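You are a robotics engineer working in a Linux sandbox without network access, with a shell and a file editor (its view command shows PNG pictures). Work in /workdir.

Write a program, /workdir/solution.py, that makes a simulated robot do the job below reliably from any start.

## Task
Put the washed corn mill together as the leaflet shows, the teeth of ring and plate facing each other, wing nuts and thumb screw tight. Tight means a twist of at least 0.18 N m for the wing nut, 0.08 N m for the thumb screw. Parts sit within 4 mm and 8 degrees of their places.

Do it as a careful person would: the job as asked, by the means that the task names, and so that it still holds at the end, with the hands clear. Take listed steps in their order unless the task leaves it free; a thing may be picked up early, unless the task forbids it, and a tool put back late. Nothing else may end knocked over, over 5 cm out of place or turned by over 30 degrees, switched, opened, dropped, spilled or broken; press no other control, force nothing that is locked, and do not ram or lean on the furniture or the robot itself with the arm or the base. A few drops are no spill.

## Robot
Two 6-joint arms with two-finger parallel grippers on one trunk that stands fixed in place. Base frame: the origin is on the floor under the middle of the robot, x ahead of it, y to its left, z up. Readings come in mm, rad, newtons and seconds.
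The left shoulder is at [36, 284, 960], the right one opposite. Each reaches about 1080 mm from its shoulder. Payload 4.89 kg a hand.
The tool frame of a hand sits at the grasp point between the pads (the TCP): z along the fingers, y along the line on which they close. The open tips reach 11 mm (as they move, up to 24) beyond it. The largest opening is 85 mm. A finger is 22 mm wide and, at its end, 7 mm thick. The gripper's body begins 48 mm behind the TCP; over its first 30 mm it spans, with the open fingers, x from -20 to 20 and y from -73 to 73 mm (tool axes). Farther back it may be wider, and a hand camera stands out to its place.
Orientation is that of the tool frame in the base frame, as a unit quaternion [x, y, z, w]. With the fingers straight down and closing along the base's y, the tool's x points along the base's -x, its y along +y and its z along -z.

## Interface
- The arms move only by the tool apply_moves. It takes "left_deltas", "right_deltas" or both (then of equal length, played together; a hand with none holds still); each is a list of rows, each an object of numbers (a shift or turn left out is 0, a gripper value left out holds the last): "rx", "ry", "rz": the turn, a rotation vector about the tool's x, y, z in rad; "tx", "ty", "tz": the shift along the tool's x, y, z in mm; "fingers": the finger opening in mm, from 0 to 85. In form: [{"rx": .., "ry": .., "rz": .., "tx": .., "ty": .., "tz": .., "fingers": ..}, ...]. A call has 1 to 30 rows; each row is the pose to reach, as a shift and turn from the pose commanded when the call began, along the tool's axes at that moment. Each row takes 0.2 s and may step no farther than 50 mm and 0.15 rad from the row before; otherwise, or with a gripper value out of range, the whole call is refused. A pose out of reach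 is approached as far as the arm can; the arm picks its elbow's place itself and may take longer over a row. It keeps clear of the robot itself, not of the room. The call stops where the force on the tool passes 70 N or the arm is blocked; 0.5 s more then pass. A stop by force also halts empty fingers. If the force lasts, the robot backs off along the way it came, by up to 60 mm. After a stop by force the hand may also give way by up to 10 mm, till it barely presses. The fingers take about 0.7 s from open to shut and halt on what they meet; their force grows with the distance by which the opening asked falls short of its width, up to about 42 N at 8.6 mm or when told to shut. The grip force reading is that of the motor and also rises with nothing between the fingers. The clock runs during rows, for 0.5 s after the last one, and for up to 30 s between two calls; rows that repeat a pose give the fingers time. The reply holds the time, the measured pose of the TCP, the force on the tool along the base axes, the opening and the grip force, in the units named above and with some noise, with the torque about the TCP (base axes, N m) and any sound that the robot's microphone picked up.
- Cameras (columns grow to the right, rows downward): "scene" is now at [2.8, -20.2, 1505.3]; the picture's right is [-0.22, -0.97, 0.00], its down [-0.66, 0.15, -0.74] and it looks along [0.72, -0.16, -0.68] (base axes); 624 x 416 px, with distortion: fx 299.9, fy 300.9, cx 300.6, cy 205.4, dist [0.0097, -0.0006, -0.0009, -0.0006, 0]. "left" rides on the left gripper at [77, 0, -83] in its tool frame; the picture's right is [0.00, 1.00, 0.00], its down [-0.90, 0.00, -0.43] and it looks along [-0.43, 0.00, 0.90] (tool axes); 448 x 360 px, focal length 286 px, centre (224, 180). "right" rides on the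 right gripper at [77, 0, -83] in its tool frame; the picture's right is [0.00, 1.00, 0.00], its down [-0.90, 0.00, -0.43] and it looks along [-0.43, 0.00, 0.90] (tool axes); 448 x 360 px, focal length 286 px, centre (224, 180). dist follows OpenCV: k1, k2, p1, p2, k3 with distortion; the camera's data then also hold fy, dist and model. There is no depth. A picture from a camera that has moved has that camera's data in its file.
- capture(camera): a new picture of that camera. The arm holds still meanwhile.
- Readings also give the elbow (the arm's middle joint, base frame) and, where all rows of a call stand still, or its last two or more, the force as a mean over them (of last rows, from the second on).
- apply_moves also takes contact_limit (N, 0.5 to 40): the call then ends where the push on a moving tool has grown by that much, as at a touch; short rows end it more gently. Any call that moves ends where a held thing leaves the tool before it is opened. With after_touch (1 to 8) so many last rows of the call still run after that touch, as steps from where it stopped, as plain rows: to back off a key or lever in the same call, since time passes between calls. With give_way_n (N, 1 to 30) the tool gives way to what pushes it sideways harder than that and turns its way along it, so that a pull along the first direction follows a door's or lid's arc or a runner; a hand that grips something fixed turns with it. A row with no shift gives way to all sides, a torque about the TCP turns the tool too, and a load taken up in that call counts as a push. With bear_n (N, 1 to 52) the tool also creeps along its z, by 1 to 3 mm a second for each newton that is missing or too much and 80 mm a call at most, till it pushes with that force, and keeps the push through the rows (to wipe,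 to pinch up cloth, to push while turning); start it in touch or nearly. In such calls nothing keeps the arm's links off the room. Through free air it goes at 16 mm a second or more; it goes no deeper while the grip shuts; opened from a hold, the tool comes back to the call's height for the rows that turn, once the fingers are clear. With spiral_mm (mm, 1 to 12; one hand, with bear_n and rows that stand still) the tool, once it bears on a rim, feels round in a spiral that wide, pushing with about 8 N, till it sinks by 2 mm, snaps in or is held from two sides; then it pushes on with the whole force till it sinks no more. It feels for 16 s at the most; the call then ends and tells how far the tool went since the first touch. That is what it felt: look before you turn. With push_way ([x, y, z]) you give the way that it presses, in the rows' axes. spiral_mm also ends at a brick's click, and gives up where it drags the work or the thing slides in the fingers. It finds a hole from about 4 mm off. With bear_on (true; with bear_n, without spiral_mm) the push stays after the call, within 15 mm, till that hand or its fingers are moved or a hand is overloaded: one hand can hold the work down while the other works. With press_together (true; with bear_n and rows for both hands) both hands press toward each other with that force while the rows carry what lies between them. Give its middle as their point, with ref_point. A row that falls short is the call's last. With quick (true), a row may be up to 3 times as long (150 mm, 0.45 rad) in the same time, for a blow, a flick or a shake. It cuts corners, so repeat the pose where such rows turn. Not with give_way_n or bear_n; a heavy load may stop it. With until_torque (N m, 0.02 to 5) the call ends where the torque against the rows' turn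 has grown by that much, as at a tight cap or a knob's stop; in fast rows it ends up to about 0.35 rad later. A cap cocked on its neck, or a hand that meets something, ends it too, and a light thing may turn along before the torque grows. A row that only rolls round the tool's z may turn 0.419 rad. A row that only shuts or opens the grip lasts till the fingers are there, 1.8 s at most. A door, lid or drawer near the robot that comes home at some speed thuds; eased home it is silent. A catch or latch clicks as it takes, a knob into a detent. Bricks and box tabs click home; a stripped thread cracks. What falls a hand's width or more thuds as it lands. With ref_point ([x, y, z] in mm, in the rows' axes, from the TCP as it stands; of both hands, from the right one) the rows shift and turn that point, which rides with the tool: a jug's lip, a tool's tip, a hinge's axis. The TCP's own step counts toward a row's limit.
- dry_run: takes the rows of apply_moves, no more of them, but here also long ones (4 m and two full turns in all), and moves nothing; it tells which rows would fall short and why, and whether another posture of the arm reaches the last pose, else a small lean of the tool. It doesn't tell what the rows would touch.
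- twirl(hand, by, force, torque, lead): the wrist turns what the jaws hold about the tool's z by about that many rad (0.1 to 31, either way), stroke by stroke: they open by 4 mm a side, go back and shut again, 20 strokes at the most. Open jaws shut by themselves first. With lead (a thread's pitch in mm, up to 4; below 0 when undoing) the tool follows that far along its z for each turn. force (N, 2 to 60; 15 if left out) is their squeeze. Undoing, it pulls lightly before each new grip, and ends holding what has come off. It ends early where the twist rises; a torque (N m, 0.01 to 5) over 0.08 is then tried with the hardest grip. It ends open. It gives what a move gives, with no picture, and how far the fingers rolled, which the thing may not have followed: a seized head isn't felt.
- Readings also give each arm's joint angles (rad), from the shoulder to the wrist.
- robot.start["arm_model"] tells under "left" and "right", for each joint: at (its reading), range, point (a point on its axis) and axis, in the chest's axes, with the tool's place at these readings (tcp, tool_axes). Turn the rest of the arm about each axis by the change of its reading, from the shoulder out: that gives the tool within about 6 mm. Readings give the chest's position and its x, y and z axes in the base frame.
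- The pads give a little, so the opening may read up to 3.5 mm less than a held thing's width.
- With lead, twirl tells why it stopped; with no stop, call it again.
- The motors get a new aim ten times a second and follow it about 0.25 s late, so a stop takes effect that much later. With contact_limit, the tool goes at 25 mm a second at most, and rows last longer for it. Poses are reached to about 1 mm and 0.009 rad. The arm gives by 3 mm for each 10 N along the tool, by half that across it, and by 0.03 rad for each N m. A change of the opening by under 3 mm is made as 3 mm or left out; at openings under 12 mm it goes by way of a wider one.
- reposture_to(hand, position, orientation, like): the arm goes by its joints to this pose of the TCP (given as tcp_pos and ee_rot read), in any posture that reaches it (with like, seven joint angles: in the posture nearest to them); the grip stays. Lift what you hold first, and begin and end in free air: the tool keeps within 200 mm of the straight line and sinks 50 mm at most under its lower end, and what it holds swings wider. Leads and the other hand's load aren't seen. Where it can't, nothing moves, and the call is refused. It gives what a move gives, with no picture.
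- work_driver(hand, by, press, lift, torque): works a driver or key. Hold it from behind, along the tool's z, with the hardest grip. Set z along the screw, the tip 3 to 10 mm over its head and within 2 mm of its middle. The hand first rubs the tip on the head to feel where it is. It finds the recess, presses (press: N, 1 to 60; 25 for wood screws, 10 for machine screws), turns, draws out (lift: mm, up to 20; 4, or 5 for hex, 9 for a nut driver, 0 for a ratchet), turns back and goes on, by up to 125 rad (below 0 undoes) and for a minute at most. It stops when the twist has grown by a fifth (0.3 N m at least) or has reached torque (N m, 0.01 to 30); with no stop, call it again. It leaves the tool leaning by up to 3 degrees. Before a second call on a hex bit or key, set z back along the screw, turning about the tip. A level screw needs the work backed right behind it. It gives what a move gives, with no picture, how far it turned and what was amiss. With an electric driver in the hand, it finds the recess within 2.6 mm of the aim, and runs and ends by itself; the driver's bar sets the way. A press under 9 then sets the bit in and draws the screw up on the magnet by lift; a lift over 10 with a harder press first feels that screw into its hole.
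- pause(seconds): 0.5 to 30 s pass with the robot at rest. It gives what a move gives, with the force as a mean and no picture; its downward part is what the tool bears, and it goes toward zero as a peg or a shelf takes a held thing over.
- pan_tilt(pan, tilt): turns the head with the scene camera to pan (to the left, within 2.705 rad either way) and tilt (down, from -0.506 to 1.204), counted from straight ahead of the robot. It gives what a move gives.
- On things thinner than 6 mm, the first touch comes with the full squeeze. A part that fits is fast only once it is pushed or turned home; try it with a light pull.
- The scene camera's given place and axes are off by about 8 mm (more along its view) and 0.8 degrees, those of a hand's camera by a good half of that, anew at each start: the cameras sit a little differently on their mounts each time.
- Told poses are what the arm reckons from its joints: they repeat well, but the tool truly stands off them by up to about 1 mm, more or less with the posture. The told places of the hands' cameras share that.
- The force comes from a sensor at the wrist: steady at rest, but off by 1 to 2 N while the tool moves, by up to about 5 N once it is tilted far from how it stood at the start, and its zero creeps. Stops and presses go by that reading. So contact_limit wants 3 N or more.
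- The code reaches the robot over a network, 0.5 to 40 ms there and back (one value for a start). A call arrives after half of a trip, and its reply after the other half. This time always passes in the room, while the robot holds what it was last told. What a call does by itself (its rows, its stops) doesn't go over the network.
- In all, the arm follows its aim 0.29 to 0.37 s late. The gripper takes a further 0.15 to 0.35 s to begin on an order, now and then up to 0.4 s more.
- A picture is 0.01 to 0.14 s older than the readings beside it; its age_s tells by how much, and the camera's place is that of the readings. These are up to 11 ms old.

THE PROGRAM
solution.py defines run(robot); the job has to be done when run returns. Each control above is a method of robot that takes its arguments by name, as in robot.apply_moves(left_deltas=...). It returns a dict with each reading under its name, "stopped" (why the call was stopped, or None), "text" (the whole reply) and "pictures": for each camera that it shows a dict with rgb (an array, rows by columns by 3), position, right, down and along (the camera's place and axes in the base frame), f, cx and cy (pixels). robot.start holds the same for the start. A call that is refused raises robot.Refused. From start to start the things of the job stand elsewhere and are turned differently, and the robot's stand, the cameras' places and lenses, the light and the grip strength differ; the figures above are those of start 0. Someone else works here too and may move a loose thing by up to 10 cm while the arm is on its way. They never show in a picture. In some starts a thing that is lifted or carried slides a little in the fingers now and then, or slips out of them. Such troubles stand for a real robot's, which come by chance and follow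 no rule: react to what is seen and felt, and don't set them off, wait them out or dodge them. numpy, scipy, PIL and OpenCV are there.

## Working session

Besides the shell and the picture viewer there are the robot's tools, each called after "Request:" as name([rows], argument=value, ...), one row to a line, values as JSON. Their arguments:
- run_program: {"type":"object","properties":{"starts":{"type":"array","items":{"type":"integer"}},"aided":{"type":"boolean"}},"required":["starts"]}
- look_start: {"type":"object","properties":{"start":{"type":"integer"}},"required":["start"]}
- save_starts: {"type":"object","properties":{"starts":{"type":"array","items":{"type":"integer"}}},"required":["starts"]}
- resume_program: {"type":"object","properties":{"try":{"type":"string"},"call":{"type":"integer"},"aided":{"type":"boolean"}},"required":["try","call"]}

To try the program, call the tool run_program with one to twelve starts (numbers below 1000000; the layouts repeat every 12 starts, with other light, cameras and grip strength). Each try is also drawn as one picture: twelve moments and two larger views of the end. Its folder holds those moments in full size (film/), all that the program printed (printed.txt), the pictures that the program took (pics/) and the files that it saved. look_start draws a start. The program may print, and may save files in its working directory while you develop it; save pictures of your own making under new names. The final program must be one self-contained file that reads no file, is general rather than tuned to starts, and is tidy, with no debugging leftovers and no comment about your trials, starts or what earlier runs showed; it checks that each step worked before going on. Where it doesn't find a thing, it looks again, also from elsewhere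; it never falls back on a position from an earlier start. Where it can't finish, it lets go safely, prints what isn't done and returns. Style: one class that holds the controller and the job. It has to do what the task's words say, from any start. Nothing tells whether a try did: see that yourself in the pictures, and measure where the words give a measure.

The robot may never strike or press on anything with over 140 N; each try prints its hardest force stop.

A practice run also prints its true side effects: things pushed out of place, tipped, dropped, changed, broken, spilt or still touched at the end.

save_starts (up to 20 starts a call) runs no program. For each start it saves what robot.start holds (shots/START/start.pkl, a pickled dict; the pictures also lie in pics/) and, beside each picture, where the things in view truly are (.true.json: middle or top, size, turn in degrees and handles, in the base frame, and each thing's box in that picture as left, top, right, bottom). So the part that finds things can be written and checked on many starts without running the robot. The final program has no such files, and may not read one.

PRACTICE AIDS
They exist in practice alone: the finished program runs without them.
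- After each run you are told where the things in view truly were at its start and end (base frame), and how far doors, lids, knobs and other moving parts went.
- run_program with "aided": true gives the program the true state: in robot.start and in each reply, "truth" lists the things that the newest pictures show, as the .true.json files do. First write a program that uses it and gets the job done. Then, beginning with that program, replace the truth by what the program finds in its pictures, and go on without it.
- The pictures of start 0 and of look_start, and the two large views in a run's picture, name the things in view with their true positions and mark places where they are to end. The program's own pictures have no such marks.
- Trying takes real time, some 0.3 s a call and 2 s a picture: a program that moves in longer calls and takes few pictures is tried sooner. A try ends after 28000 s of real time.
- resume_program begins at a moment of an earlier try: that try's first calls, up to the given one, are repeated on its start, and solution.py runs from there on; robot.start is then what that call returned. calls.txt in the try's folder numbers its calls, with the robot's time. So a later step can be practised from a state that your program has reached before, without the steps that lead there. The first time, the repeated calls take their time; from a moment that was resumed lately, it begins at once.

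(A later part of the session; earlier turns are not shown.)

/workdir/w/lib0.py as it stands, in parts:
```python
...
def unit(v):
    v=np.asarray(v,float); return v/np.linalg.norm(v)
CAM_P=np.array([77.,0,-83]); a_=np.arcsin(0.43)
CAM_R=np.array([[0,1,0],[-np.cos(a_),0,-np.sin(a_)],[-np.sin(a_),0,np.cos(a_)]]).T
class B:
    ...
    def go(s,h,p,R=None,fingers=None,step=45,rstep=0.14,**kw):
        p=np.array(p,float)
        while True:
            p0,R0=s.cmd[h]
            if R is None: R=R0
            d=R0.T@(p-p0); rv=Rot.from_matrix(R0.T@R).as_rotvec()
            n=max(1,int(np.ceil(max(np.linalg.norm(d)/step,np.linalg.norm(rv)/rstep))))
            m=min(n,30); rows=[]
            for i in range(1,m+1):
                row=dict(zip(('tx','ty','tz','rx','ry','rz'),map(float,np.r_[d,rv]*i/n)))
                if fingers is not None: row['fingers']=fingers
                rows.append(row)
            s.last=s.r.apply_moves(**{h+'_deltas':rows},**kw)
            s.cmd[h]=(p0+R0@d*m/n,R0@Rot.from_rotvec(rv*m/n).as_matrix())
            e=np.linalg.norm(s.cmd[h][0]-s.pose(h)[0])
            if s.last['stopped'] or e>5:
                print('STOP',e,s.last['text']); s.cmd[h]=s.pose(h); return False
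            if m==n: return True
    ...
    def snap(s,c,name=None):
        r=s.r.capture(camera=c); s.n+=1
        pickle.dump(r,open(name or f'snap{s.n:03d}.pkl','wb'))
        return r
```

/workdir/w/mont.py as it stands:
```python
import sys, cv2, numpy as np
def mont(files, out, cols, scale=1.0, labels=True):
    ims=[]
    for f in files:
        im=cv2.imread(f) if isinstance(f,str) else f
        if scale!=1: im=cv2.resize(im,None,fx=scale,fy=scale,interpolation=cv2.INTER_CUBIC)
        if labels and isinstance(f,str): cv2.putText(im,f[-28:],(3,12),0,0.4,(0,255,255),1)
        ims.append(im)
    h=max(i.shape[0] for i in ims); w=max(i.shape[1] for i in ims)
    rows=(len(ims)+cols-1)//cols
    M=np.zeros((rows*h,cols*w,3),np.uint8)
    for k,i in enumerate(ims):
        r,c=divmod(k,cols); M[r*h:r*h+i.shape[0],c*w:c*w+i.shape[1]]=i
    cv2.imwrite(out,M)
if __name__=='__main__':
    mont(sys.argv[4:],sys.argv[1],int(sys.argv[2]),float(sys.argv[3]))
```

View /workdir/w/b.png

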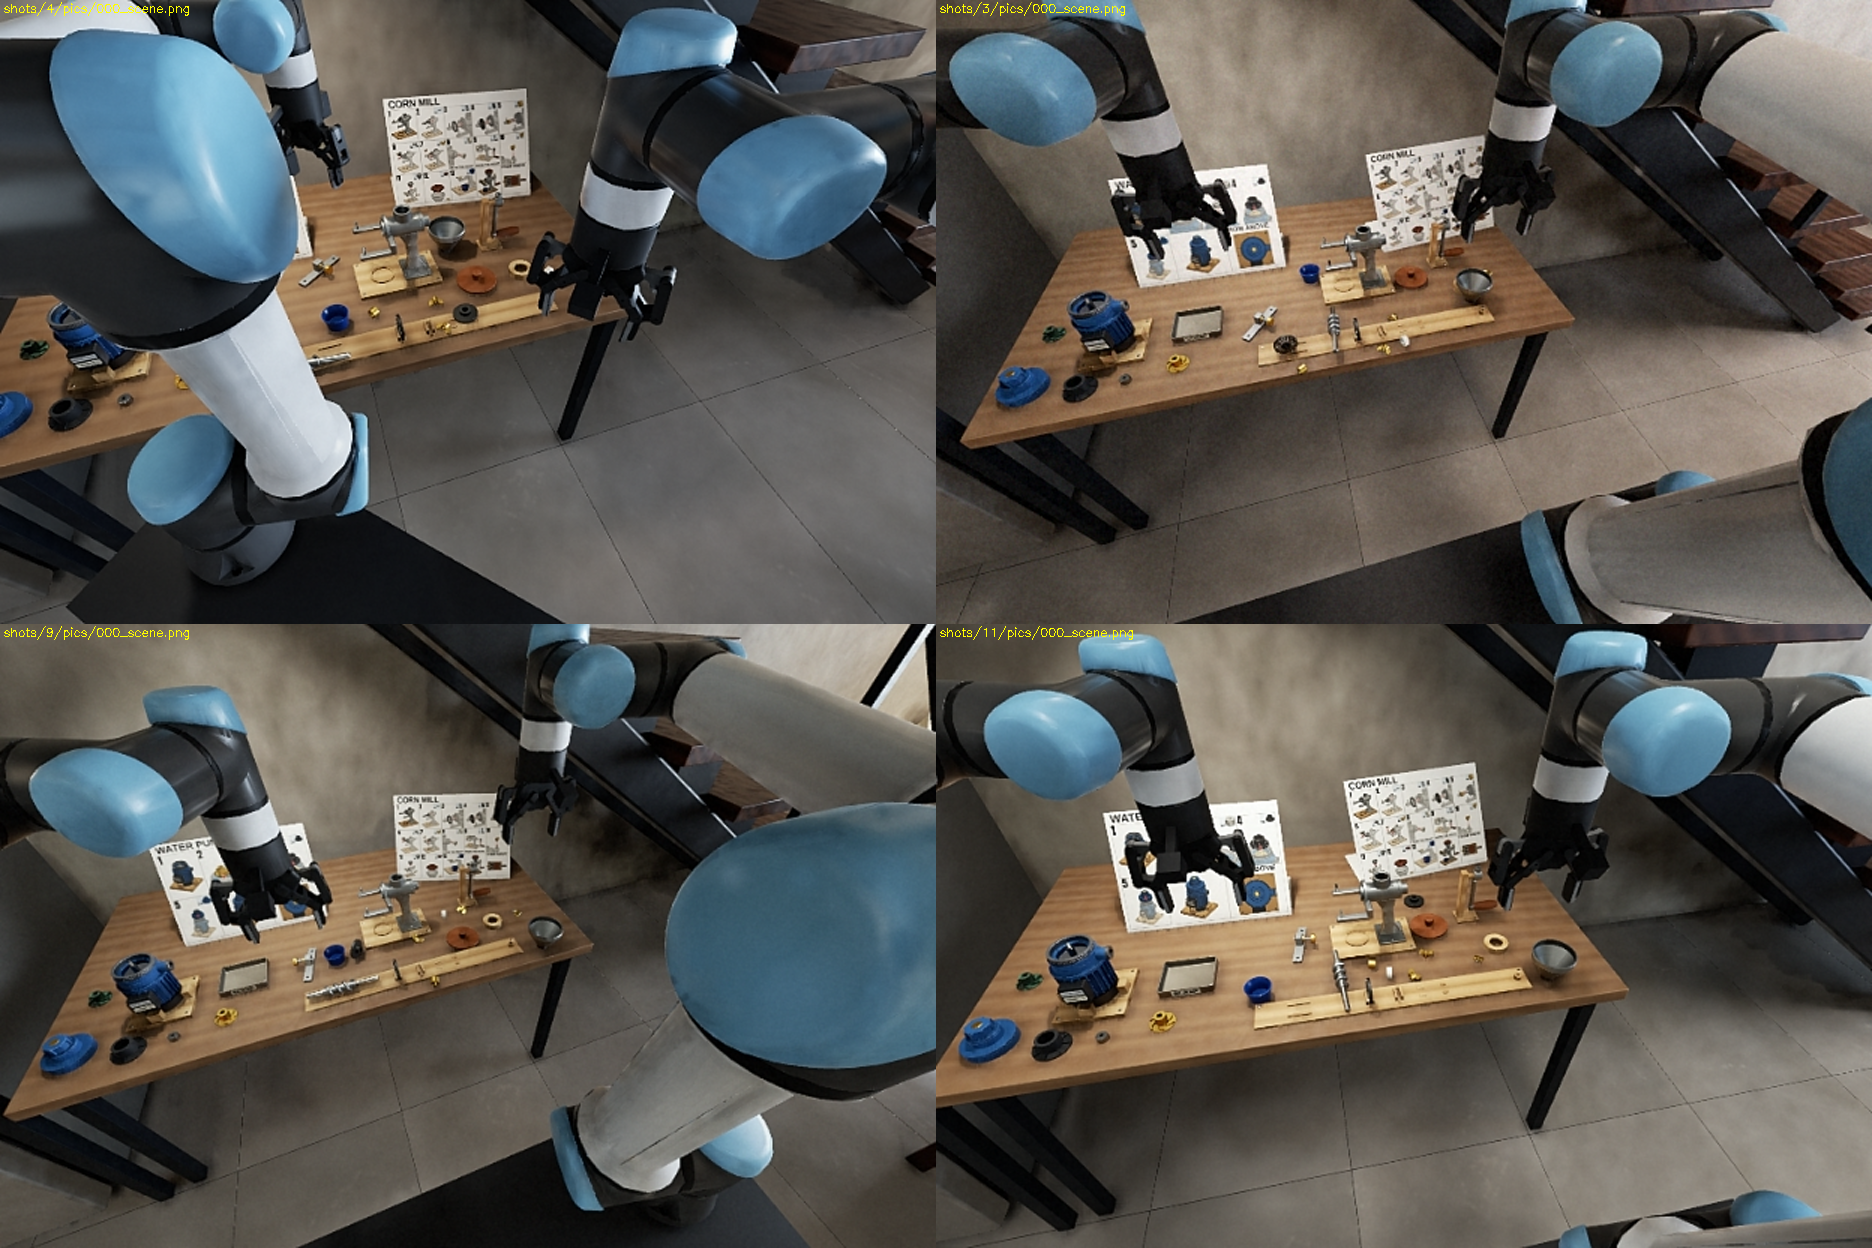

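Request:
look_start(start=3)

```text
clock: 0.0
left_tcp_pos: [540.5, 145.4, 1162.4]
left_ee_rot: [-0.001, 1.0, -0.001, -0.001]
left_contact_force: [0.0, 0.0, 0.0]
left_ft_torque: [0.0, 0.0, 0.0]
left_gripper_width: 85.2
left_gripper_force: 0.0
left_joint angles: [0.274, 0.108, 0.0, 1.407, 1.515, 1.569, 0.274]
left_elbow: [102.0, 401.0, 1383.0]
right_tcp_pos: [467.2, -309.7, 1164.8]
right_ee_rot: [0.0, 1.0, 0.0, 0.0]
right_contact_force: [0.0, 0.0, 0.0]
right_ft_torque: [0.0, 0.0, 0.0]
right_gripper_width: 85.2
right_gripper_force: 0.1
right_joint angles: [-0.059, -0.215, 0.0, 1.705, 1.491, 1.571, -0.059]
right_elbow: [-30.0, -408.0, 1374.9]
chest position: [0.0, -0.1, 960.1]
chest axes: [[1.0, 0.0, 0.0], [0.0, 1.0, 0.0], [0.0, 0.0, 1.0]]
head pan, tilt: [-0.258, 0.763]
pictures: runs/003_start3/pics/000_scene.png, runs/003_start3/pics/000_right.png, runs/003_start3/pics/000_left.png
```

```bash
cd /workdir; python3 w/mont.py w/b.png 2 2 runs/003_start3/pics/000_{scene,right,left}.png; python3 - <<'E'
import pickle
r=pickle.load(open('runs/002_start0/snap001.pkl','rb'))
print(r['text']); 
for t in r['truth']: print(t)
print({k:v for k,v in r['pictures']['right'].items() if k!='rgb'})
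E
```

```text
taken
{'name': 'feed auger', 'centre': [774.0, 169.0, 756.0], 'size': [188.0, 31.0, 32.0], 'yaw': 88.0, 'tilt': 157, 'foot_top_z': [735.0, 776.0]}
{'name': 'grinding ring', 'centre': [673.0, -9.0, 777.0], 'size': [7.0, 58.0, 58.0], 'yaw': -90.0, 'tilt': 3, 'foot_top_z': [746.0, 808.0]}
{'name': 'grinding plate', 'centre': [889.0, 70.0, 754.0], 'size': [18.0, 58.0, 58.0], 'yaw': 106.0, 'tilt': 85, 'foot_top_z': [730.0, 778.0]}
{'name': 'brass collar', 'centre': [649.0, -161.0, 759.0], 'size': [16.0, 21.0, 22.0], 'yaw': -79.0, 'tilt': 0, 'foot_top_z': [748.0, 770.0]}
{'name': 'yoke', 'centre': [863.0, 186.0, 758.0], 'size': [53.0, 128.0, 37.0], 'yaw': 142.0, 'tilt': 0, 'foot_top_z': [740.0, 777.0]}
{'name': 'nylon spacer', 'centre': [1014.0, -107.0, 753.0], 'size': [12.0, 26.0, 27.0], 'yaw': 3.0, 'tilt': 18, 'foot_top_z': [736.0, 770.0]}
{'name': 'crank', 'centre': [925.0, -359.0, 830.0], 'size': [78.0, 26.0, 137.0], 'yaw': -90.0, 'tilt': 0, 'foot_top_z': [761.0, 898.0]}
{'name': 'hopper', 'centre': [777.0, -514.0, 778.0], 'size': [96.0, 96.0, 76.0], 'yaw': -175.0, 'tilt': 0, 'foot_top_z': [740.0, 816.0]}
{'name': 'wooden hopper lid', 'centre': [864.0, -239.0, 757.0], 'size': [100.0, 98.0, 35.0], 'yaw': 17.0, 'tilt': 0, 'foot_top_z': [740.0, 775.0]}
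{'name': 'small enamel cup', 'centre': [769.0, -7.0, 757.0], 'size': [60.0, 57.0, 35.0], 'yaw': -33.0, 'tilt': 0, 'foot_top_z': [740.0, 775.0]}
{'name': 'wing nut', 'centre': [716.0, -281.0, 747.0], 'size': [34.0, 15.0, 21.0], 'yaw': -5.0, 'tilt': 88, 'foot_top_z': [735.0, 760.0]}
{'name': 'wing nut', 'centre': [872.0, -399.0, 747.0], 'size': [34.0, 15.0, 21.0], 'yaw': 33.0, 'tilt': 90, 'foot_top_z': [740.0, 755.0]}
{'name': 'thumb screw', 'centre': [937.0, -430.0, 746.0], 'size': [24.0, 13.0, 29.0], 'yaw': 126.0, 'tilt': 104, 'foot_top_z': [736.0, 755.0]}
{'name': 'knurled impeller nut', 'centre': [678.0, 540.0, 747.0], 'size': [22.0, 22.0, 14.0], 'yaw': -90.0, 'tilt': 0, 'foot_top_z': [740.0, 754.0]}
{'name': 'new brass impeller', 'centre': [700.0, 430.0, 752.0], 'size': [52.0, 52.0, 24.0], 'yaw': -90.0, 'tilt': 0, 'foot_top_z': [740.0, 764.0]}
{'name': 'diffuser ring', 'centre': [678.0, 635.0, 755.0], 'size': [70.0, 70.0, 30.0], 'yaw': -90.0, 'tilt': 0, 'foot_top_z': [740.0, 770.0]}
{'position': array([ 708.8, -281.3, 1163.1]), 'right': array([ 0.0035,  1.    , -0.0027]), 'down': array([ 0.7926, -0.0011,  0.6097]), 'along': array([ 0.6097, -0.0044, -0.7926]), 'f': 285.8, 'cx': 224.0, 'cy': 180.0, 'age_s': 0.096}
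```

View /workdir/w/b.png

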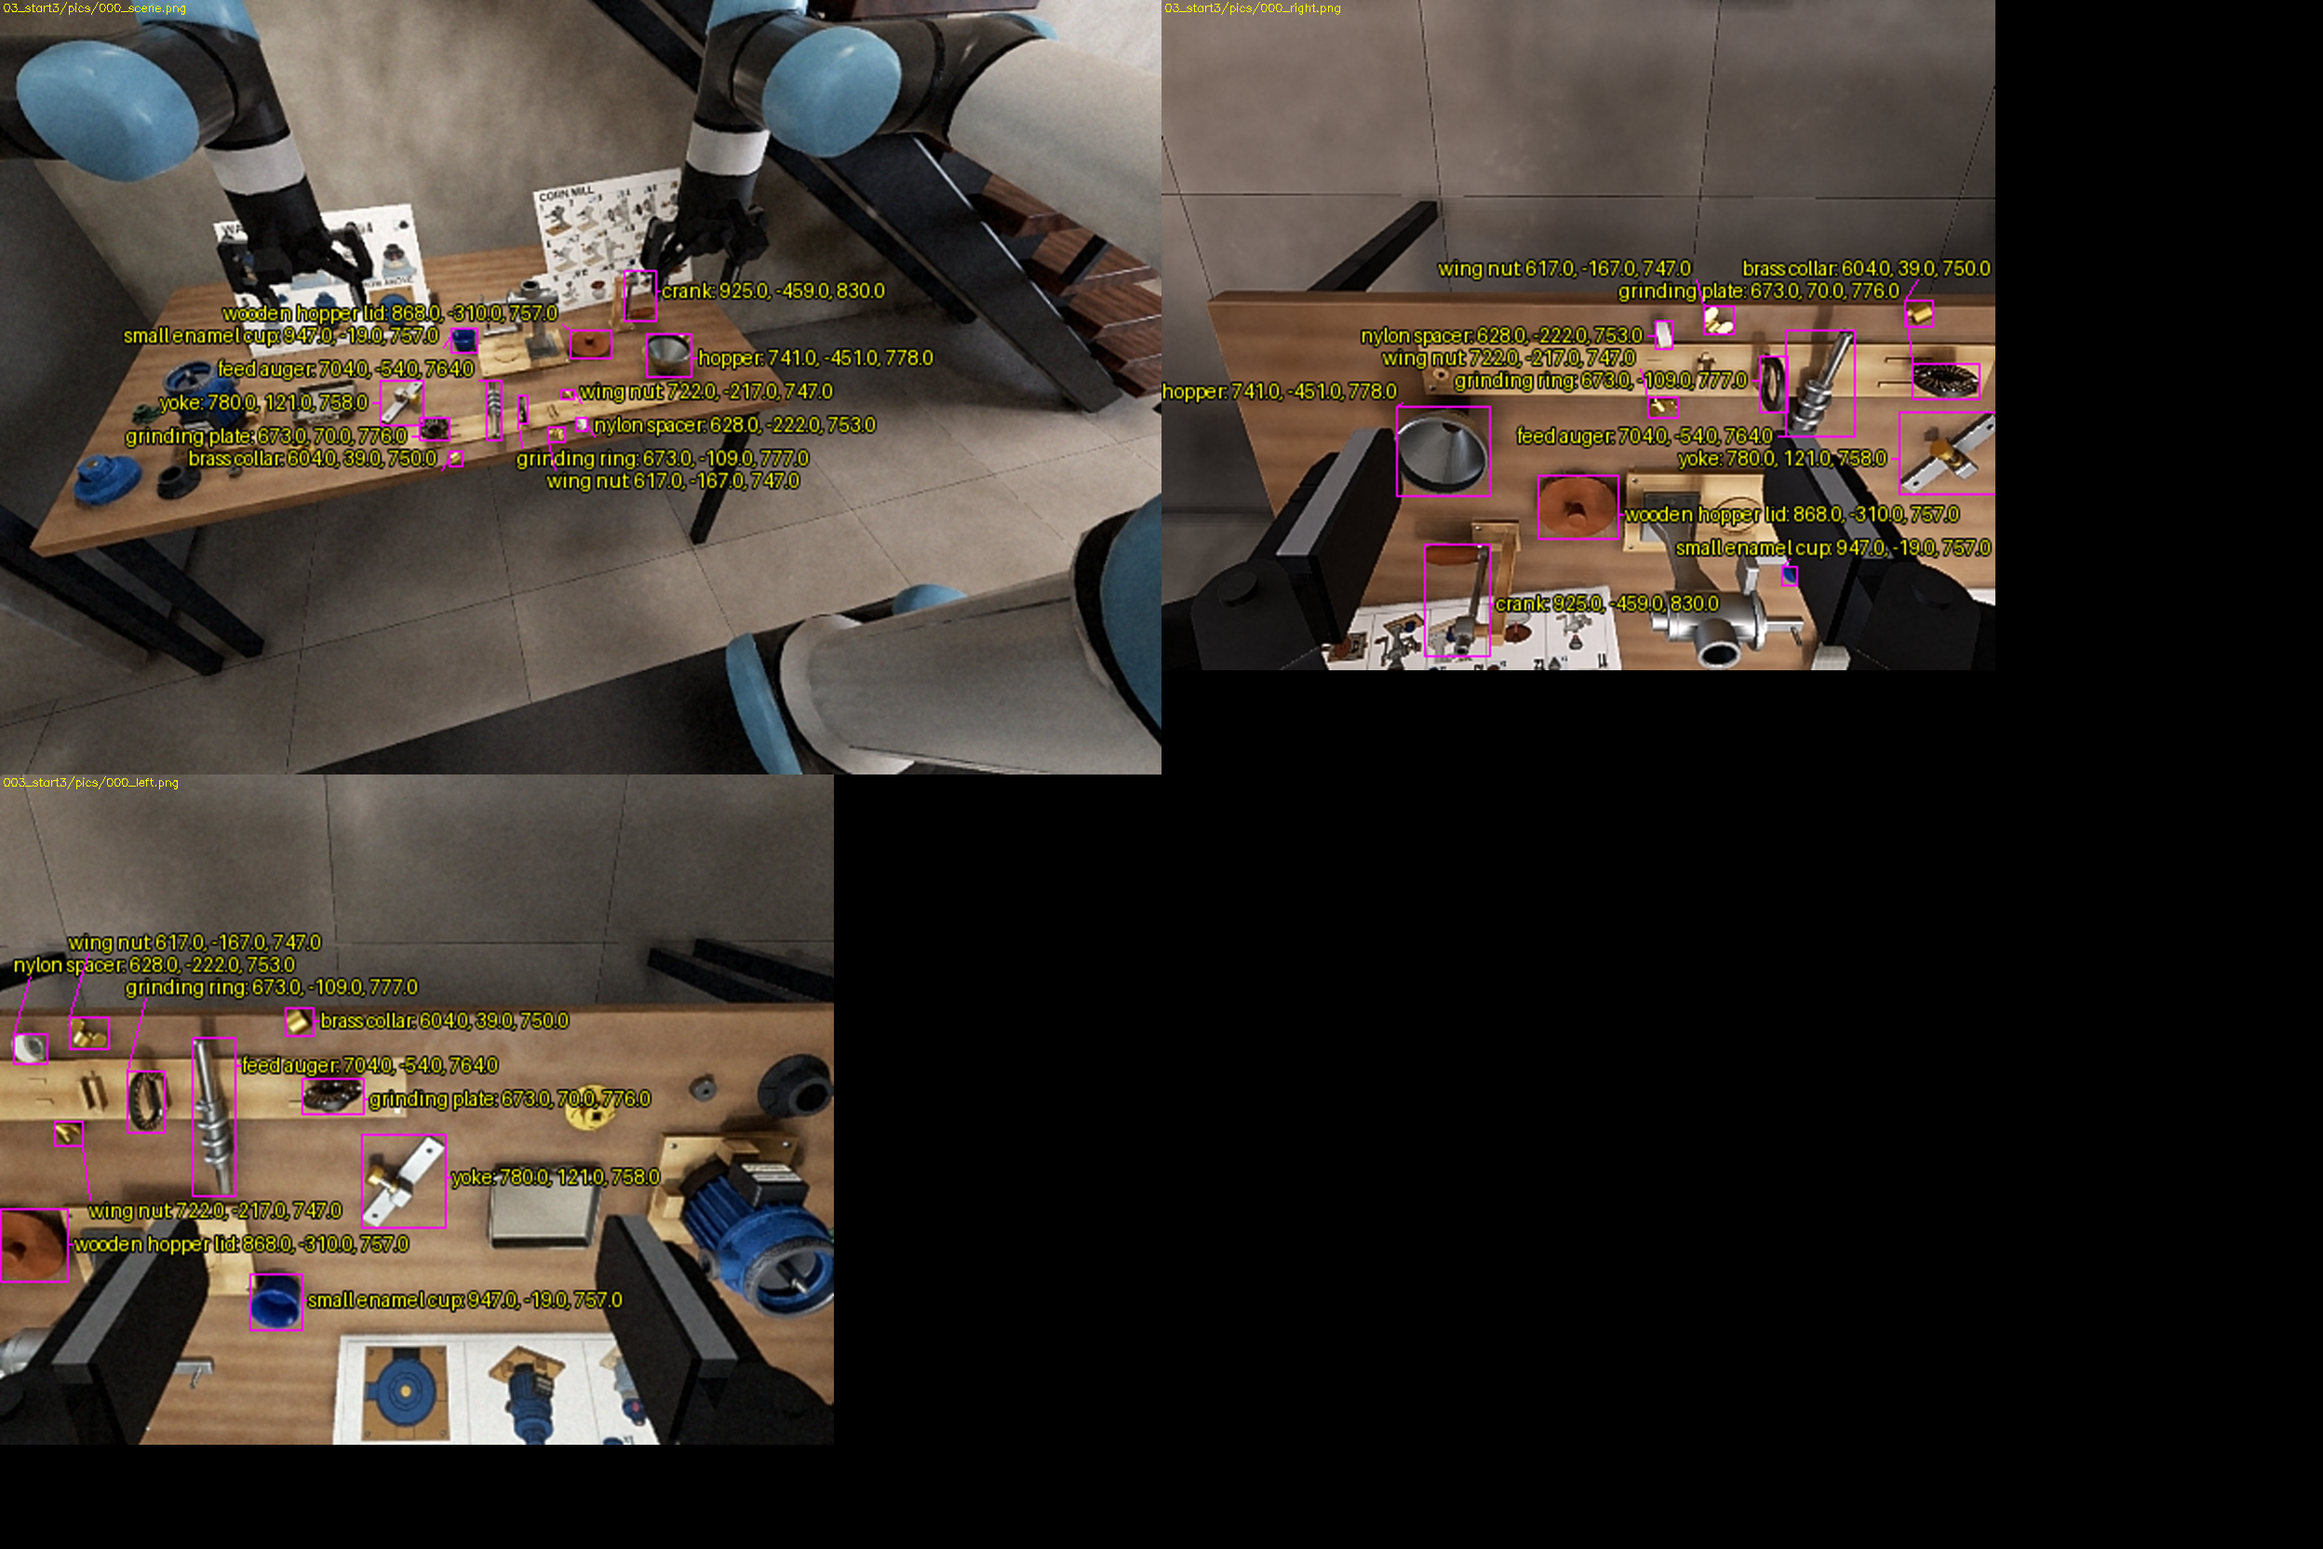

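```bash
cd /workdir; cat > w/kin.py <<'E'
import numpy as np
from scipy.spatial.transform import Rotation as Rot
MIR=np.diag([1.,-1,1])
LO=np.array([-2.967,-1.658,0.035,-1.152,-2.967,-3.054]); HI=np.array([2.967,1.955,2.862,4.765,2.967,3.054])
def rx(a): c,s=np.cos(a),np.sin(a); return np.array([[1,0,0],[0,c,-s],[0,s,c]])
def ry(a): c,s=np.cos(a),np.sin(a); return np.array([[c,0,s],[0,1,0],[-s,0,c]])
def rz(a): c,s=np.cos(a),np.sin(a); return np.array([[c,-s,0],[s,c,0],[0,0,1]])
DOWN=np.diag([-1.,1,-1])
def fk(h,q):
    R1=rz(q[0]); b=np.array([60,-420,960.])
    sh=b+R1@[0,138,0]
    el=b+R1@[425*np.sin(q[1]),7,425*np.cos(q[1])]
    w1=el+R1@[392*np.sin(q[1]+q[2]),0,392*np.cos(q[1]+q[2])]
    w2=w1+R1@[0,127,0]
    R4=R1@ry(q[1]+q[2]-q[3])
    w3=w2+R4@[100,0,0]
    R=R4@rx(-(q[4]-np.pi/2))@rz(-q[5])@DOWN
    p=w3+242*R[:,2]
    pts=np.array([sh,el,w1,w2,w3,p])
    if h=='left': return pts@MIR,MIR@R@MIR
    return pts,R
def ik(h,p,R,flip=1):
    if h=='left': p=MIR@p; R=MIR@R@MIR
    w=p-242*R[:,2]-[60,-420,960]
    r=np.hypot(w[0],w[1])
    if r<140: return None
    q1=np.arctan2(w[1],w[0])-np.arcsin(134/r)
    M=rz(-q1)@R@DOWN; w=rz(-q1)@w
    z=M[:,2]
    q5=flip*np.arccos(np.clip(-z[1],-1,1))
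    phi=np.arctan2(flip*z[0],flip*z[2])
    N=(ry(phi)@rx(-(q5-np.pi/2))).T@M
    q6=-np.arctan2(N[1,0],N[0,0])
    x,zz=w[0]-100*np.cos(phi),w[2]+100*np.sin(phi)
    c=(x*x+zz*zz-425**2-392**2)/(2*425*392)
    if abs(c)>1: return None
    q3=np.arccos(c); q2=np.arctan2(x,zz)-np.arctan2(392*np.sin(q3),425+392*c)
    q4=(q2+q3-phi+1.335)%(2*np.pi)-1.335
    q=np.array([q1,q2,q3,q4,q5,q6])
    return q if np.all(q>LO)&np.all(q<HI) else None
E
python3 - <<'E'
import sys; sys.path.insert(0,'w')
from kin import *
import pickle
np.set_printoptions(precision=3,suppress=True)
for s in (0,4,8):
  d=pickle.load(open(f'shots/{s}/start.pkl','rb'))
  for h in('left','right'):
    q=np.delete(d[h+'_joint angles'],2); P,R=fk(h,q)
    R0=Rot.from_quat(d[h+'_ee_rot']).as_matrix()
    print(P[-1]-d[h+'_tcp_pos'],Rot.from_matrix(R.T@R0).as_rotvec(),ik(h,np.array(d[h+'_tcp_pos']),R0)-q, q)
P,R=fk('right',[0.007, 0.496, 1.129, 1.834, 1.576, 0.009]);print(P,Rot.from_matrix(R).as_quat())
P,R=fk('right',[0.084, 1.288,  0.019, 1.77, 1.609, 0.079]);print(P,Rot.from_matrix(R).as_quat())
# check against product of exponentials
for h in('left','right'):
  m=d['arm_model'][h]
  q=np.array([0.3,0.5,1.0,2.5,-0.7,1.2]); q7=np.insert(q,2,0)
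  p=np.array(m['tcp']);R=np.array(m['tool_axes']).T
  for j in range(6,-1,-1):
    if j==2: continue
    T=Rot.from_rotvec(np.array(m['axis'][j])*(q7[j]-m['at'][j])).as_matrix()
    p=T@(p-m['point'][j])+m['point'][j];R=T@R
  P,R2=fk(h,q);print(P[-1]-p-[0,0,960],np.abs(R-R2).max(),ik(h,P[-1],R2,-1))
E
```

```text
[-0.559  0.361  0.346] [0. 0. 0.] [ 0.     0.002 -0.001  0.001 -0.     0.   ] [0.176 0.164 1.532 1.696 1.571 0.176]
[0.237 0.726 0.219] [-0.    -0.     0.002] [-0.002 -0.001  0.002  0.001 -0.     0.   ] [-0.017  0.04   1.412  1.452  1.571 -0.017]
[-0.226  0.378  0.368] [0.002 0.001 0.   ] [ 0.     0.001 -0.    -0.001 -0.001  0.   ] [-0.606 -0.099  1.745  1.646  1.573 -0.606]
[ 0.484 -0.266 -0.487] [-0.  0.  0.] [ 0.001 -0.    -0.001 -0.001 -0.     0.001] [0.75  0.178 1.443 1.621 1.571 0.75 ]
[ 0.168  0.384 -0.055] [ 0.    -0.001 -0.   ] [ 0.001 -0.001  0.001  0.001 -0.     0.001] [0.077 0.23  1.436 1.665 1.573 0.077]
[ 0.241 -0.379  0.689] [-0.     0.002 -0.002] [ 0.001  0.001  0.001 -0.001 -0.    -0.001] [-0.072 -0.103  1.759  1.658  1.571 -0.072]
[[  59.034 -282.003  960.   ]
 [ 262.208 -411.584 1333.785]
 [ 653.623 -408.844 1312.547]
 [ 652.734 -281.848 1312.547]
 [ 750.556 -281.163 1333.295]
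 [ 800.773 -282.071 1096.565]] [ 0.001  0.995 -0.002  0.104]
[[  48.422 -282.487  960.   ]
 [ 466.092 -378.783 1078.593]
 [ 843.197 -347.031 1180.806]
 [ 832.542 -220.479 1180.806]
 [ 921.698 -212.972 1225.469]
 [1030.099 -213.121 1009.106]] [0.002 0.973 0.    0.23 ]
[0.106 0.075 0.038] 0.00018749591943428845 [ 0.3  0.5  1.   2.5 -0.7  1.2]
[ 0.006 -0.032  0.064] 6.387530354590165e-05 [ 0.3  0.5  1.   2.5 -0.7  1.2]
```

Request:
save_starts(starts=[12,13,14,15,16,17,18,19,20,21,22,23,100004,999999])

```text
shots/12: start.pkl, pics/000_scene.true.json, pics/000_right.true.json, pics/000_left.true.json
shots/13: start.pkl, pics/000_scene.true.json, pics/000_right.true.json, pics/000_left.true.json
shots/14: start.pkl, pics/000_scene.true.json, pics/000_right.true.json, pics/000_left.true.json
shots/15: start.pkl, pics/000_scene.true.json, pics/000_right.true.json, pics/000_left.true.json
shots/16: start.pkl, pics/000_scene.true.json, pics/000_right.true.json, pics/000_left.true.json
shots/17: start.pkl, pics/000_scene.true.json, pics/000_right.true.json, pics/000_left.true.json
shots/18: start.pkl, pics/000_scene.true.json, pics/000_right.true.json, pics/000_left.true.json
shots/19: start.pkl, pics/000_scene.true.json, pics/000_right.true.json, pics/000_left.true.json
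shots/20: start.pkl, pics/000_scene.true.json, pics/000_right.true.json, pics/000_left.true.json
shots/21: start.pkl, pics/000_scene.true.json, pics/000_right.true.json, pics/000_left.true.json
shots/22: start.pkl, pics/000_scene.true.json, pics/000_right.true.json, pics/000_left.true.json
shots/23: start.pkl, pics/000_scene.true.json, pics/000_right.true.json, pics/000_left.true.json
shots/100004: start.pkl, pics/000_scene.true.json, pics/000_right.true.json, pics/000_left.true.json
shots/999999: start.pkl, pics/000_scene.true.json, pics/000_right.true.json, pics/000_left.true.json
```

```bash
cd /workdir; python3 - <<'E'
import json,pickle
def T(s):
    out={}
    for c in('scene','left','right'):
        for t in json.load(open(f'shots/{s}/pics/000_{c}.true.json'))['things']:
            out[(t['name'],tuple(t['centre']),t['yaw'],t['tilt'])]=1
    return set(out)
for s in list(range(12,24))+[100004,999999]:
    a,b=T(s),T(s%12)
    d=pickle.load(open(f'shots/{s}/start.pkl','rb'))
    print(s,len(a&b),sorted(a-b),'|',sorted(b-a),d['left_tcp_pos'],d['right_tcp_pos'],d['head pan, tilt'])
E
```

```text
12 11 [('small enamel cup', (769.0, -6.0, 757.0), -33.0, 0)] | [('new brass impeller', (700.0, 430.0, 752.0), -90.0, 0), ('nylon spacer', (1014.0, -107.0, 753.0), 3.0, 18), ('small enamel cup', (769.0, -7.0, 757.0), -33.0, 0)] [535.3, 166.2, 1146.3] [558.8, -421.6, 1124.7] [-0.133, 0.716]
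13 9 [('brass collar', (744.0, 15.0, 751.0), -14.0, 0), ('nylon spacer', (747.0, 368.0, 753.0), -175.0, 18), ('wing nut', (631.0, -243.0, 747.0), 172.0, 90), ('wing nut', (745.0, 165.0, 747.0), -64.0, 90)] | [('brass collar', (744.0, 16.0, 751.0), -14.0, 0), ('nylon spacer', (746.0, 368.0, 753.0), -175.0, 18), ('wing nut', (632.0, -242.0, 747.0), 172.0, 90), ('wing nut', (745.0, 166.0, 747.0), -64.0, 90)] [601.9, 385.3, 1148.5] [540.1, -152.4, 1172.4] [0.11, 0.728]
14 9 [('brass collar', (748.0, -146.0, 751.0), 13.0, 0), ('hopper', (766.0, -593.0, 778.0), -107.0, 0), ('wooden hopper lid', (856.0, -446.0, 757.0), -90.0, 0)] | [('brass collar', (749.0, -146.0, 751.0), 13.0, 0), ('hopper', (767.0, -593.0, 778.0), -107.0, 0), ('wooden hopper lid', (856.0, -445.0, 757.0), -90.0, 0)] [387.7, 16.2, 1186.8] [539.0, -554.2, 1146.8] [-0.379, 0.735]
15 12 [('thumb screw', (839.0, -545.0, 746.0), -50.0, 104)] | [] [472.4, 42.5, 1159.6] [533.1, -413.2, 1108.2] [-0.197, 0.749]
16 11 [('brass collar', (548.0, 528.0, 751.0), -11.0, 0), ('grinding plate', (639.0, 337.0, 759.0), -50.0, 87)] | [('brass collar', (548.0, 527.0, 751.0), -11.0, 0), ('grinding plate', (639.0, 336.0, 759.0), -50.0, 87)] [408.3, 490.8, 1163.5] [469.4, 66.7, 1136.4] [0.49, 0.775]
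17 13 [] | [('new brass impeller', (700.0, 430.0, 752.0), -90.0, 0)] [534.6, 168.5, 1119.6] [579.0, -221.7, 1169.7] [-0.063, 0.754]
18 7 [('feed auger', (827.0, 288.0, 756.0), 178.0, 0), ('nylon spacer', (863.0, -342.0, 753.0), -106.0, 18), ('small enamel cup', (780.0, 14.0, 757.0), -81.0, 0), ('wing nut', (981.0, -354.0, 747.0), 63.0, 90), ('wooden hopper lid', (925.0, -210.0, 757.0), 25.0, 0)] | [('feed auger', (828.0, 288.0, 756.0), 178.0, 0), ('nylon spacer', (863.0, -343.0, 753.0), -106.0, 18), ('small enamel cup', (780.0, 13.0, 757.0), -81.0, 0), ('wing nut', (981.0, -355.0, 747.0), 63.0, 90), ('wooden hopper lid', (925.0, -211.0, 757.0), 25.0, 0)] [531.4, 176.0, 1102.5] [481.1, -288.7, 1145.2] [-0.094, 0.724]
19 7 [('brass collar', (782.0, -153.0, 751.0), -129.0, 0), ('grinding plate', (673.0, -123.0, 760.0), -100.0, 90), ('hopper', (785.0, -491.0, 778.0), 164.0, 0), ('nylon spacer', (671.0, -309.0, 761.0), -79.0, 18), ('small enamel cup', (771.0, 128.0, 757.0), 158.0, 0), ('thumb screw', (677.0, -261.0, 754.0), -161.0, 104)] | [('brass collar', (782.0, -152.0, 751.0), -129.0, 0), ('grinding plate', (674.0, -123.0, 760.0), -100.0, 90), ('hopper', (786.0, -491.0, 778.0), 164.0, 0), ('nylon spacer', (671.0, -308.0, 761.0), -79.0, 18), ('small enamel cup', (771.0, 129.0, 757.0), 158.0, 0), ('thumb screw', (677.0, -260.0, 754.0), -161.0, 104)] [457.5, 123.8, 1197.6] [528.4, -316.4, 1156.2] [-0.122, 0.724]
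20 7 [('brass collar', (724.0, 23.0, 751.0), 89.0, 0), ('nylon spacer', (680.0, -313.0, 761.0), -66.0, 18), ('small enamel cup', (760.0, 142.0, 757.0), 3.0, 0), ('thumb screw', (735.0, -243.0, 746.0), -166.0, 104), ('wing nut', (750.0, -374.0, 747.0), 8.0, 90), ('yoke', (1028.0, 43.0, 758.0), 71.0, 0)] | [('brass collar', (724.0, 24.0, 751.0), 89.0, 0), ('new brass impeller', (700.0, 430.0, 752.0), -90.0, 0), ('nylon spacer', (681.0, -313.0, 761.0), -66.0, 18), ('scrap tray', (820.0, 390.0, 751.0), -90.0, 0), ('small enamel cup', (760.0, 143.0, 757.0), 3.0, 0), ('thumb screw', (735.0, -242.0, 746.0), -166.0, 104), ('wing nut', (751.0, -374.0, 747.0), 8.0, 90), ('yoke', (1028.0, 44.0, 758.0), 71.0, 0)] [525.5, 193.6, 1123.3] [562.6, -278.1, 1099.3] [-0.103, 0.728]
21 11 [('grinding plate', (800.0, -22.0, 768.0), 54.0, 15), ('new brass impeller', (700.0, 330.0, 752.0), -90.0, 0), ('nylon spacer', (880.0, -313.0, 753.0), 74.0, 18)] | [('grinding plate', (800.0, -23.0, 768.0), 54.0, 15), ('nylon spacer', (880.0, -314.0, 753.0), 74.0, 18)] [551.8, 98.1, 1101.0] [486.1, -340.4, 1112.4] [-0.276, 0.717]
22 13 [] | [] [469.9, 66.5, 1134.5] [431.1, -358.6, 1184.5] [-0.162, 0.602]
23 10 [('thumb screw', (754.0, -390.0, 746.0), 55.0, 104), ('wing nut', (731.0, -223.0, 747.0), 28.0, 90), ('wooden hopper lid', (896.0, -303.0, 757.0), -86.0, 0)] | [('thumb screw', (754.0, -389.0, 746.0), 55.0, 104), ('wing nut', (731.0, -222.0, 747.0), 29.0, 90), ('wooden hopper lid', (897.0, -303.0, 757.0), -86.0, 0)] [555.5, 77.8, 1093.5] [576.7, -328.6, 1172.4] [-0.321, 0.737]
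100004 7 [('brass collar', (724.0, 23.0, 751.0), 89.0, 0), ('nylon spacer', (680.0, -313.0, 761.0), -66.0, 18), ('small enamel cup', (760.0, 142.0, 757.0), 3.0, 0), ('thumb screw', (735.0, -243.0, 746.0), -166.0, 104), ('wing nut', (750.0, -374.0, 747.0), 8.0, 90), ('yoke', (1028.0, 43.0, 758.0), 71.0, 0)] | [('brass collar', (724.0, 24.0, 751.0), 89.0, 0), ('new brass impeller', (700.0, 430.0, 752.0), -90.0, 0), ('nylon spacer', (681.0, -313.0, 761.0), -66.0, 18), ('scrap tray', (820.0, 390.0, 751.0), -90.0, 0), ('small enamel cup', (760.0, 143.0, 757.0), 3.0, 0), ('thumb screw', (735.0, -242.0, 746.0), -166.0, 104), ('wing nut', (751.0, -374.0, 747.0), 8.0, 90), ('yoke', (1028.0, 44.0, 758.0), 71.0, 0)] [459.2, 115.5, 1187.4] [548.9, -228.4, 1179.5] [-0.18, 0.737]
999999 12 [('thumb screw', (839.0, -545.0, 746.0), -50.0, 104)] | [] [471.0, 54.9, 1154.0] [601.0, -409.9, 1119.8] [-0.089, 0.586]
```

```bash
cd /workdir; cat >> w/lib0.py <<'E'
def campose(eye,target,down):
    z=unit(np.array(target,float)-eye); x=unit(np.cross(down,z)); y=np.cross(z,x)
    R=np.c_[x,y,z]@CAM_R.T
    return np.array(eye)-R@CAM_P,R
E
cat > w/t1.py <<'E'
V0=[('right',[400,-250,1200],[800,-450,1400],[0,0,1]),('right',[400,-650,1200],[800,-450,1400],[0,0,1]),('right',[380,-750,1550],[800,-450,1500],[0,0,1]),('right',[380,-400,1250],[800,-900,1200],[0,0,1]),('right',[380,-800,1250],[800,-800,1200],[0,0,1]),
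('left',[480,150,1250],[800,-400,1450],[0,0,1]),('left',[750,150,1250],[800,-400,1450],[0,0,1]),('left',[500,150,1550],[800,-400,1550],[0,0,1])]
def run(robot):
    b=B(robot)
    for h,e,t,d in V0:
        p,R=campose(e,t,d); print(ik(h,p,R))
        b.go(h,p,R); b.snap(h)
    robot.pan_tilt(pan=-0.5,tilt=0.1); b.snap('scene')
E
cat w/lib0.py w/kin.py w/t1.py > solution.py; python3 -c "
from solution import *
np.set_printoptions(precision=2,suppress=True)
for h,e,t,d in V0:
    p,R=campose(e,t,d); q=ik(h,p,R);print(q, fk(h,q)[0][1:].round().tolist() if q is not None else 0)
"
```

```text
[ 0.43 -0.14  2.25  3.64  2.47  0.03] [[4.0, -438.0, 1381.0], [309.0, -297.0, 1181.0], [256.0, -181.0, 1181.0], [259.0, -180.0, 1281.0], [476.0, -288.0, 1275.0]]
[-1.37 -0.16  1.73  0.09  0.26 -3.05] [[53.0, -353.0, 1380.0], [133.0, -737.0, 1380.0], [258.0, -711.0, 1380.0], [259.0, -720.0, 1281.0], [476.0, -612.0, 1275.0]]
None 0
[-0.15 -0.53  2.13  2.52  2.18  0.41] [[-151.0, -381.0, 1327.0], [237.0, -440.0, 1316.0], [256.0, -315.0, 1316.0], [316.0, -324.0, 1396.0], [451.0, -484.0, 1275.0]]
[-1.34 -0.15  1.76  1.95  0.6  -1.16] [[52.0, -356.0, 1380.0], [142.0, -737.0, 1366.0], [265.0, -708.0, 1366.0], [287.0, -800.0, 1400.0], [491.0, -800.0, 1271.0]]
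[ 0.03 -0.11  2.02  3.22  0.57 -0.22] [[14.0, 414.0, 1383.0], [384.0, 404.0, 1252.0], [380.0, 277.0, 1252.0], [406.0, 277.0, 1348.0], [527.0, 70.0, 1315.0]]
[-0.02  0.5   1.2   2.32  0.12 -0.95] [[264.0, 417.0, 1333.0], [652.0, 425.0, 1284.0], [655.0, 298.0, 1284.0], [736.0, 300.0, 1342.0], [758.0, 60.0, 1319.0]]
[ 0.1   0.04  0.91  1.82  0.73 -0.56] [[77.0, 411.0, 1385.0], [395.0, 380.0, 1612.0], [383.0, 253.0, 1612.0], [447.0, 247.0, 1688.0], [552.0, 55.0, 1584.0]]
```

```bash
cd /workdir; cat > w/t1.py <<'E'
V0=[('right',[400,-250,1200],[800,-450,1400],[0,0,1]),('right',[400,-600,1200],[800,-650,1400],[0,0,1]),('right',[380,-500,1250],[800,-900,1200],[0,0,1]),('right',[380,-800,1200],[800,-1000,1200],[0,0,1]),
('left',[480,150,1250],[800,-400,1450],[0,0,1]),('left',[500,150,1550],[800,-400,1550],[0,0,1]),('left',[620,50,1300],[900,-400,1450],[0,0,1])]
def run(robot):
    b=B(robot)
    for h,e,t,d in V0:
        p,R=campose(e,t,d); print(ik(h,p,R))
        b.go(h,p,R); b.snap(h)
    b.go('left',[400,400,1200])
    robot.pan_tilt(pan=-0.5,tilt=0.1); b.snap('scene')
E
cat w/lib0.py w/kin.py w/t1.py > solution.py; python3 -c "
from solution import *
np.set_printoptions(precision=2,suppress=True)
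for h,e,t,d in V0:
    p,R=campose(e,t,d); q=ik(h,p,R);print(q)
"; sed -i "s/print('STOP',e,s.last\['text'\])/print('STOP',e,s.last['stopped'],s.last['text'].split('right_elbow')[1][:400])/" w/lib0.py;cat w/lib0.py w/kin.py w/t1.py > solution.py
```

```text
[ 0.43 -0.14  2.25  3.64  2.47  0.03]
[-1.31 -0.33  2.4   3.68  0.38  0.04]
[-0.62 -0.58  2.16  2.62  1.69  0.07]
[-1.33 -0.13  2.02  2.82  0.8  -0.48]
[ 0.03 -0.11  2.02  3.22  0.57 -0.22]
[ 0.1   0.04  0.91  1.82  0.73 -0.56]
[ 0.22  0.28  1.45  3.07  0.8  -0.17]
```

Request:
run_program(starts=[8])

```text
start 8: the program ran to its end; ended at 21 s after 17 calls; force stops 0; side effects: none; picture: runs/005_start8/film.png
truly, at the start (base frame, mm): feed auger middle [676.0, 135.0, 764.0], turned -90.0 degrees; grinding ring middle [673.0, -9.0, 777.0], turned -90.0 degrees; grinding plate middle [766.0, -55.0, 749.0], turned -7.0 degrees; brass collar middle [724.0, 24.0, 751.0], turned 89.0 degrees; yoke middle [1028.0, 44.0, 758.0], turned 71.0 degrees; nylon spacer middle [681.0, -313.0, 761.0], turned -66.0 degrees; crank middle [925.0, -359.0, 830.0], turned -90.0 degrees; hopper middle [716.0, -456.0, 778.0], turned -3.0 degrees; wooden hopper lid middle [845.0, -211.0, 757.0], turned 92.0 degrees; small enamel cup middle [760.0, 143.0, 757.0], turned 3.0 degrees; wing nut middle [751.0, -374.0, 747.0], turned 8.0 degrees; wing nut middle [674.0, -231.0, 755.0], turned -86.0 degrees; thumb screw middle [735.0, -242.0, 746.0], turned -166.0 degrees; new brass impeller middle [700.0, 430.0, 752.0], turned -90.0 degrees; scrap tray middle [820.0, 390.0, 751.0], turned -90.0 degrees
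truly, at the end (base frame, mm): yoke middle [1028.0, 44.0, 758.0], turned 71.0 degrees; crank middle [925.0, -359.0, 830.0], turned -90.0 degrees; hopper middle [716.0, -456.0, 778.0], turned -3.0 degrees
[ 0.4343778  -0.13902547  2.24535839  3.63869385  2.46846163  0.03005737]
[-1.3119333  -0.33332972  2.40163888  3.68203789  0.38353783  0.03981664]
[-0.61704158 -0.57983649  2.1626124   2.61853504  1.69486974  0.07321909]
[-1.32830934 -0.13326832  2.02404589  2.81739727  0.7980869  -0.48289461]
[ 0.02642304 -0.10743345  2.0181872   3.21964329  0.56899857 -0.22210274]
[ 0.09884141  0.04256085  0.91088758  1.82222335  0.72867214 -0.56288759]
[ 0.22434651  0.27807714  1.45482734  3.06633399  0.79516519 -0.16779693]
```

```bash
cd /workdir; python3 w/mont.py w/a.png 4 1 $(ls runs/005_start8/pics/*.png | grep -v 000_ | grep -v scene); ls runs/005_start8/pics/*.png
```

```text
runs/005_start8/pics/000_left.png
runs/005_start8/pics/000_right.png
runs/005_start8/pics/000_scene.png
runs/005_start8/pics/002_right.png
runs/005_start8/pics/005_right.png
runs/005_start8/pics/007_right.png
runs/005_start8/pics/009_right.png
runs/005_start8/pics/012_left.png
runs/005_start8/pics/014_left.png
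runs/005_start8/pics/016_left.png
runs/005_start8/pics/020_scene.png
```

View /workdir/w/a.png

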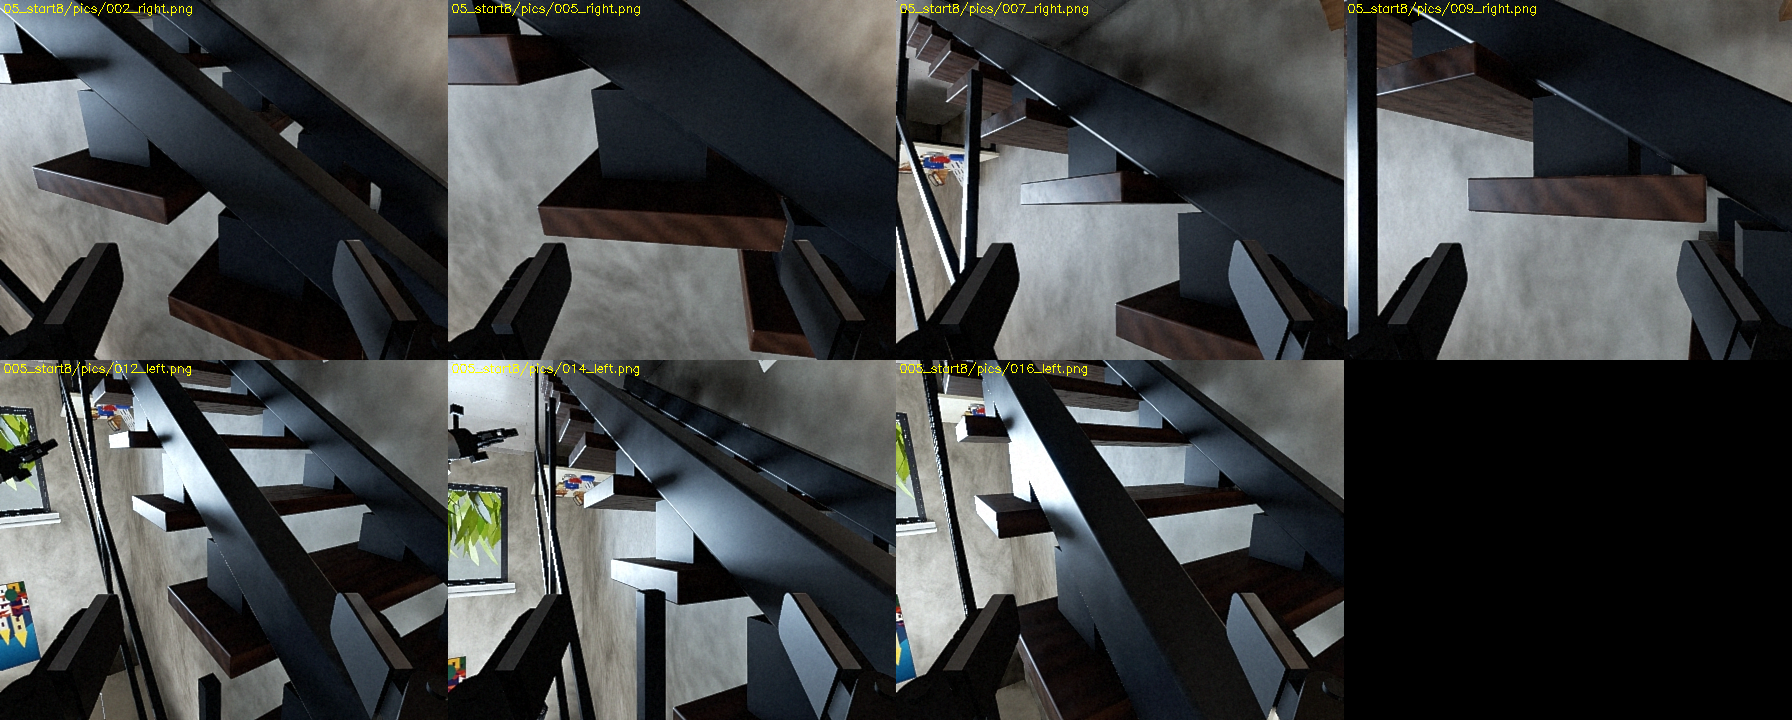

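View /workdir/runs/005_start8/pics/017_scene.png

```text
The path /workdir/runs/005_start8/pics/017_scene.png does not exist. Please provide a valid path.
```

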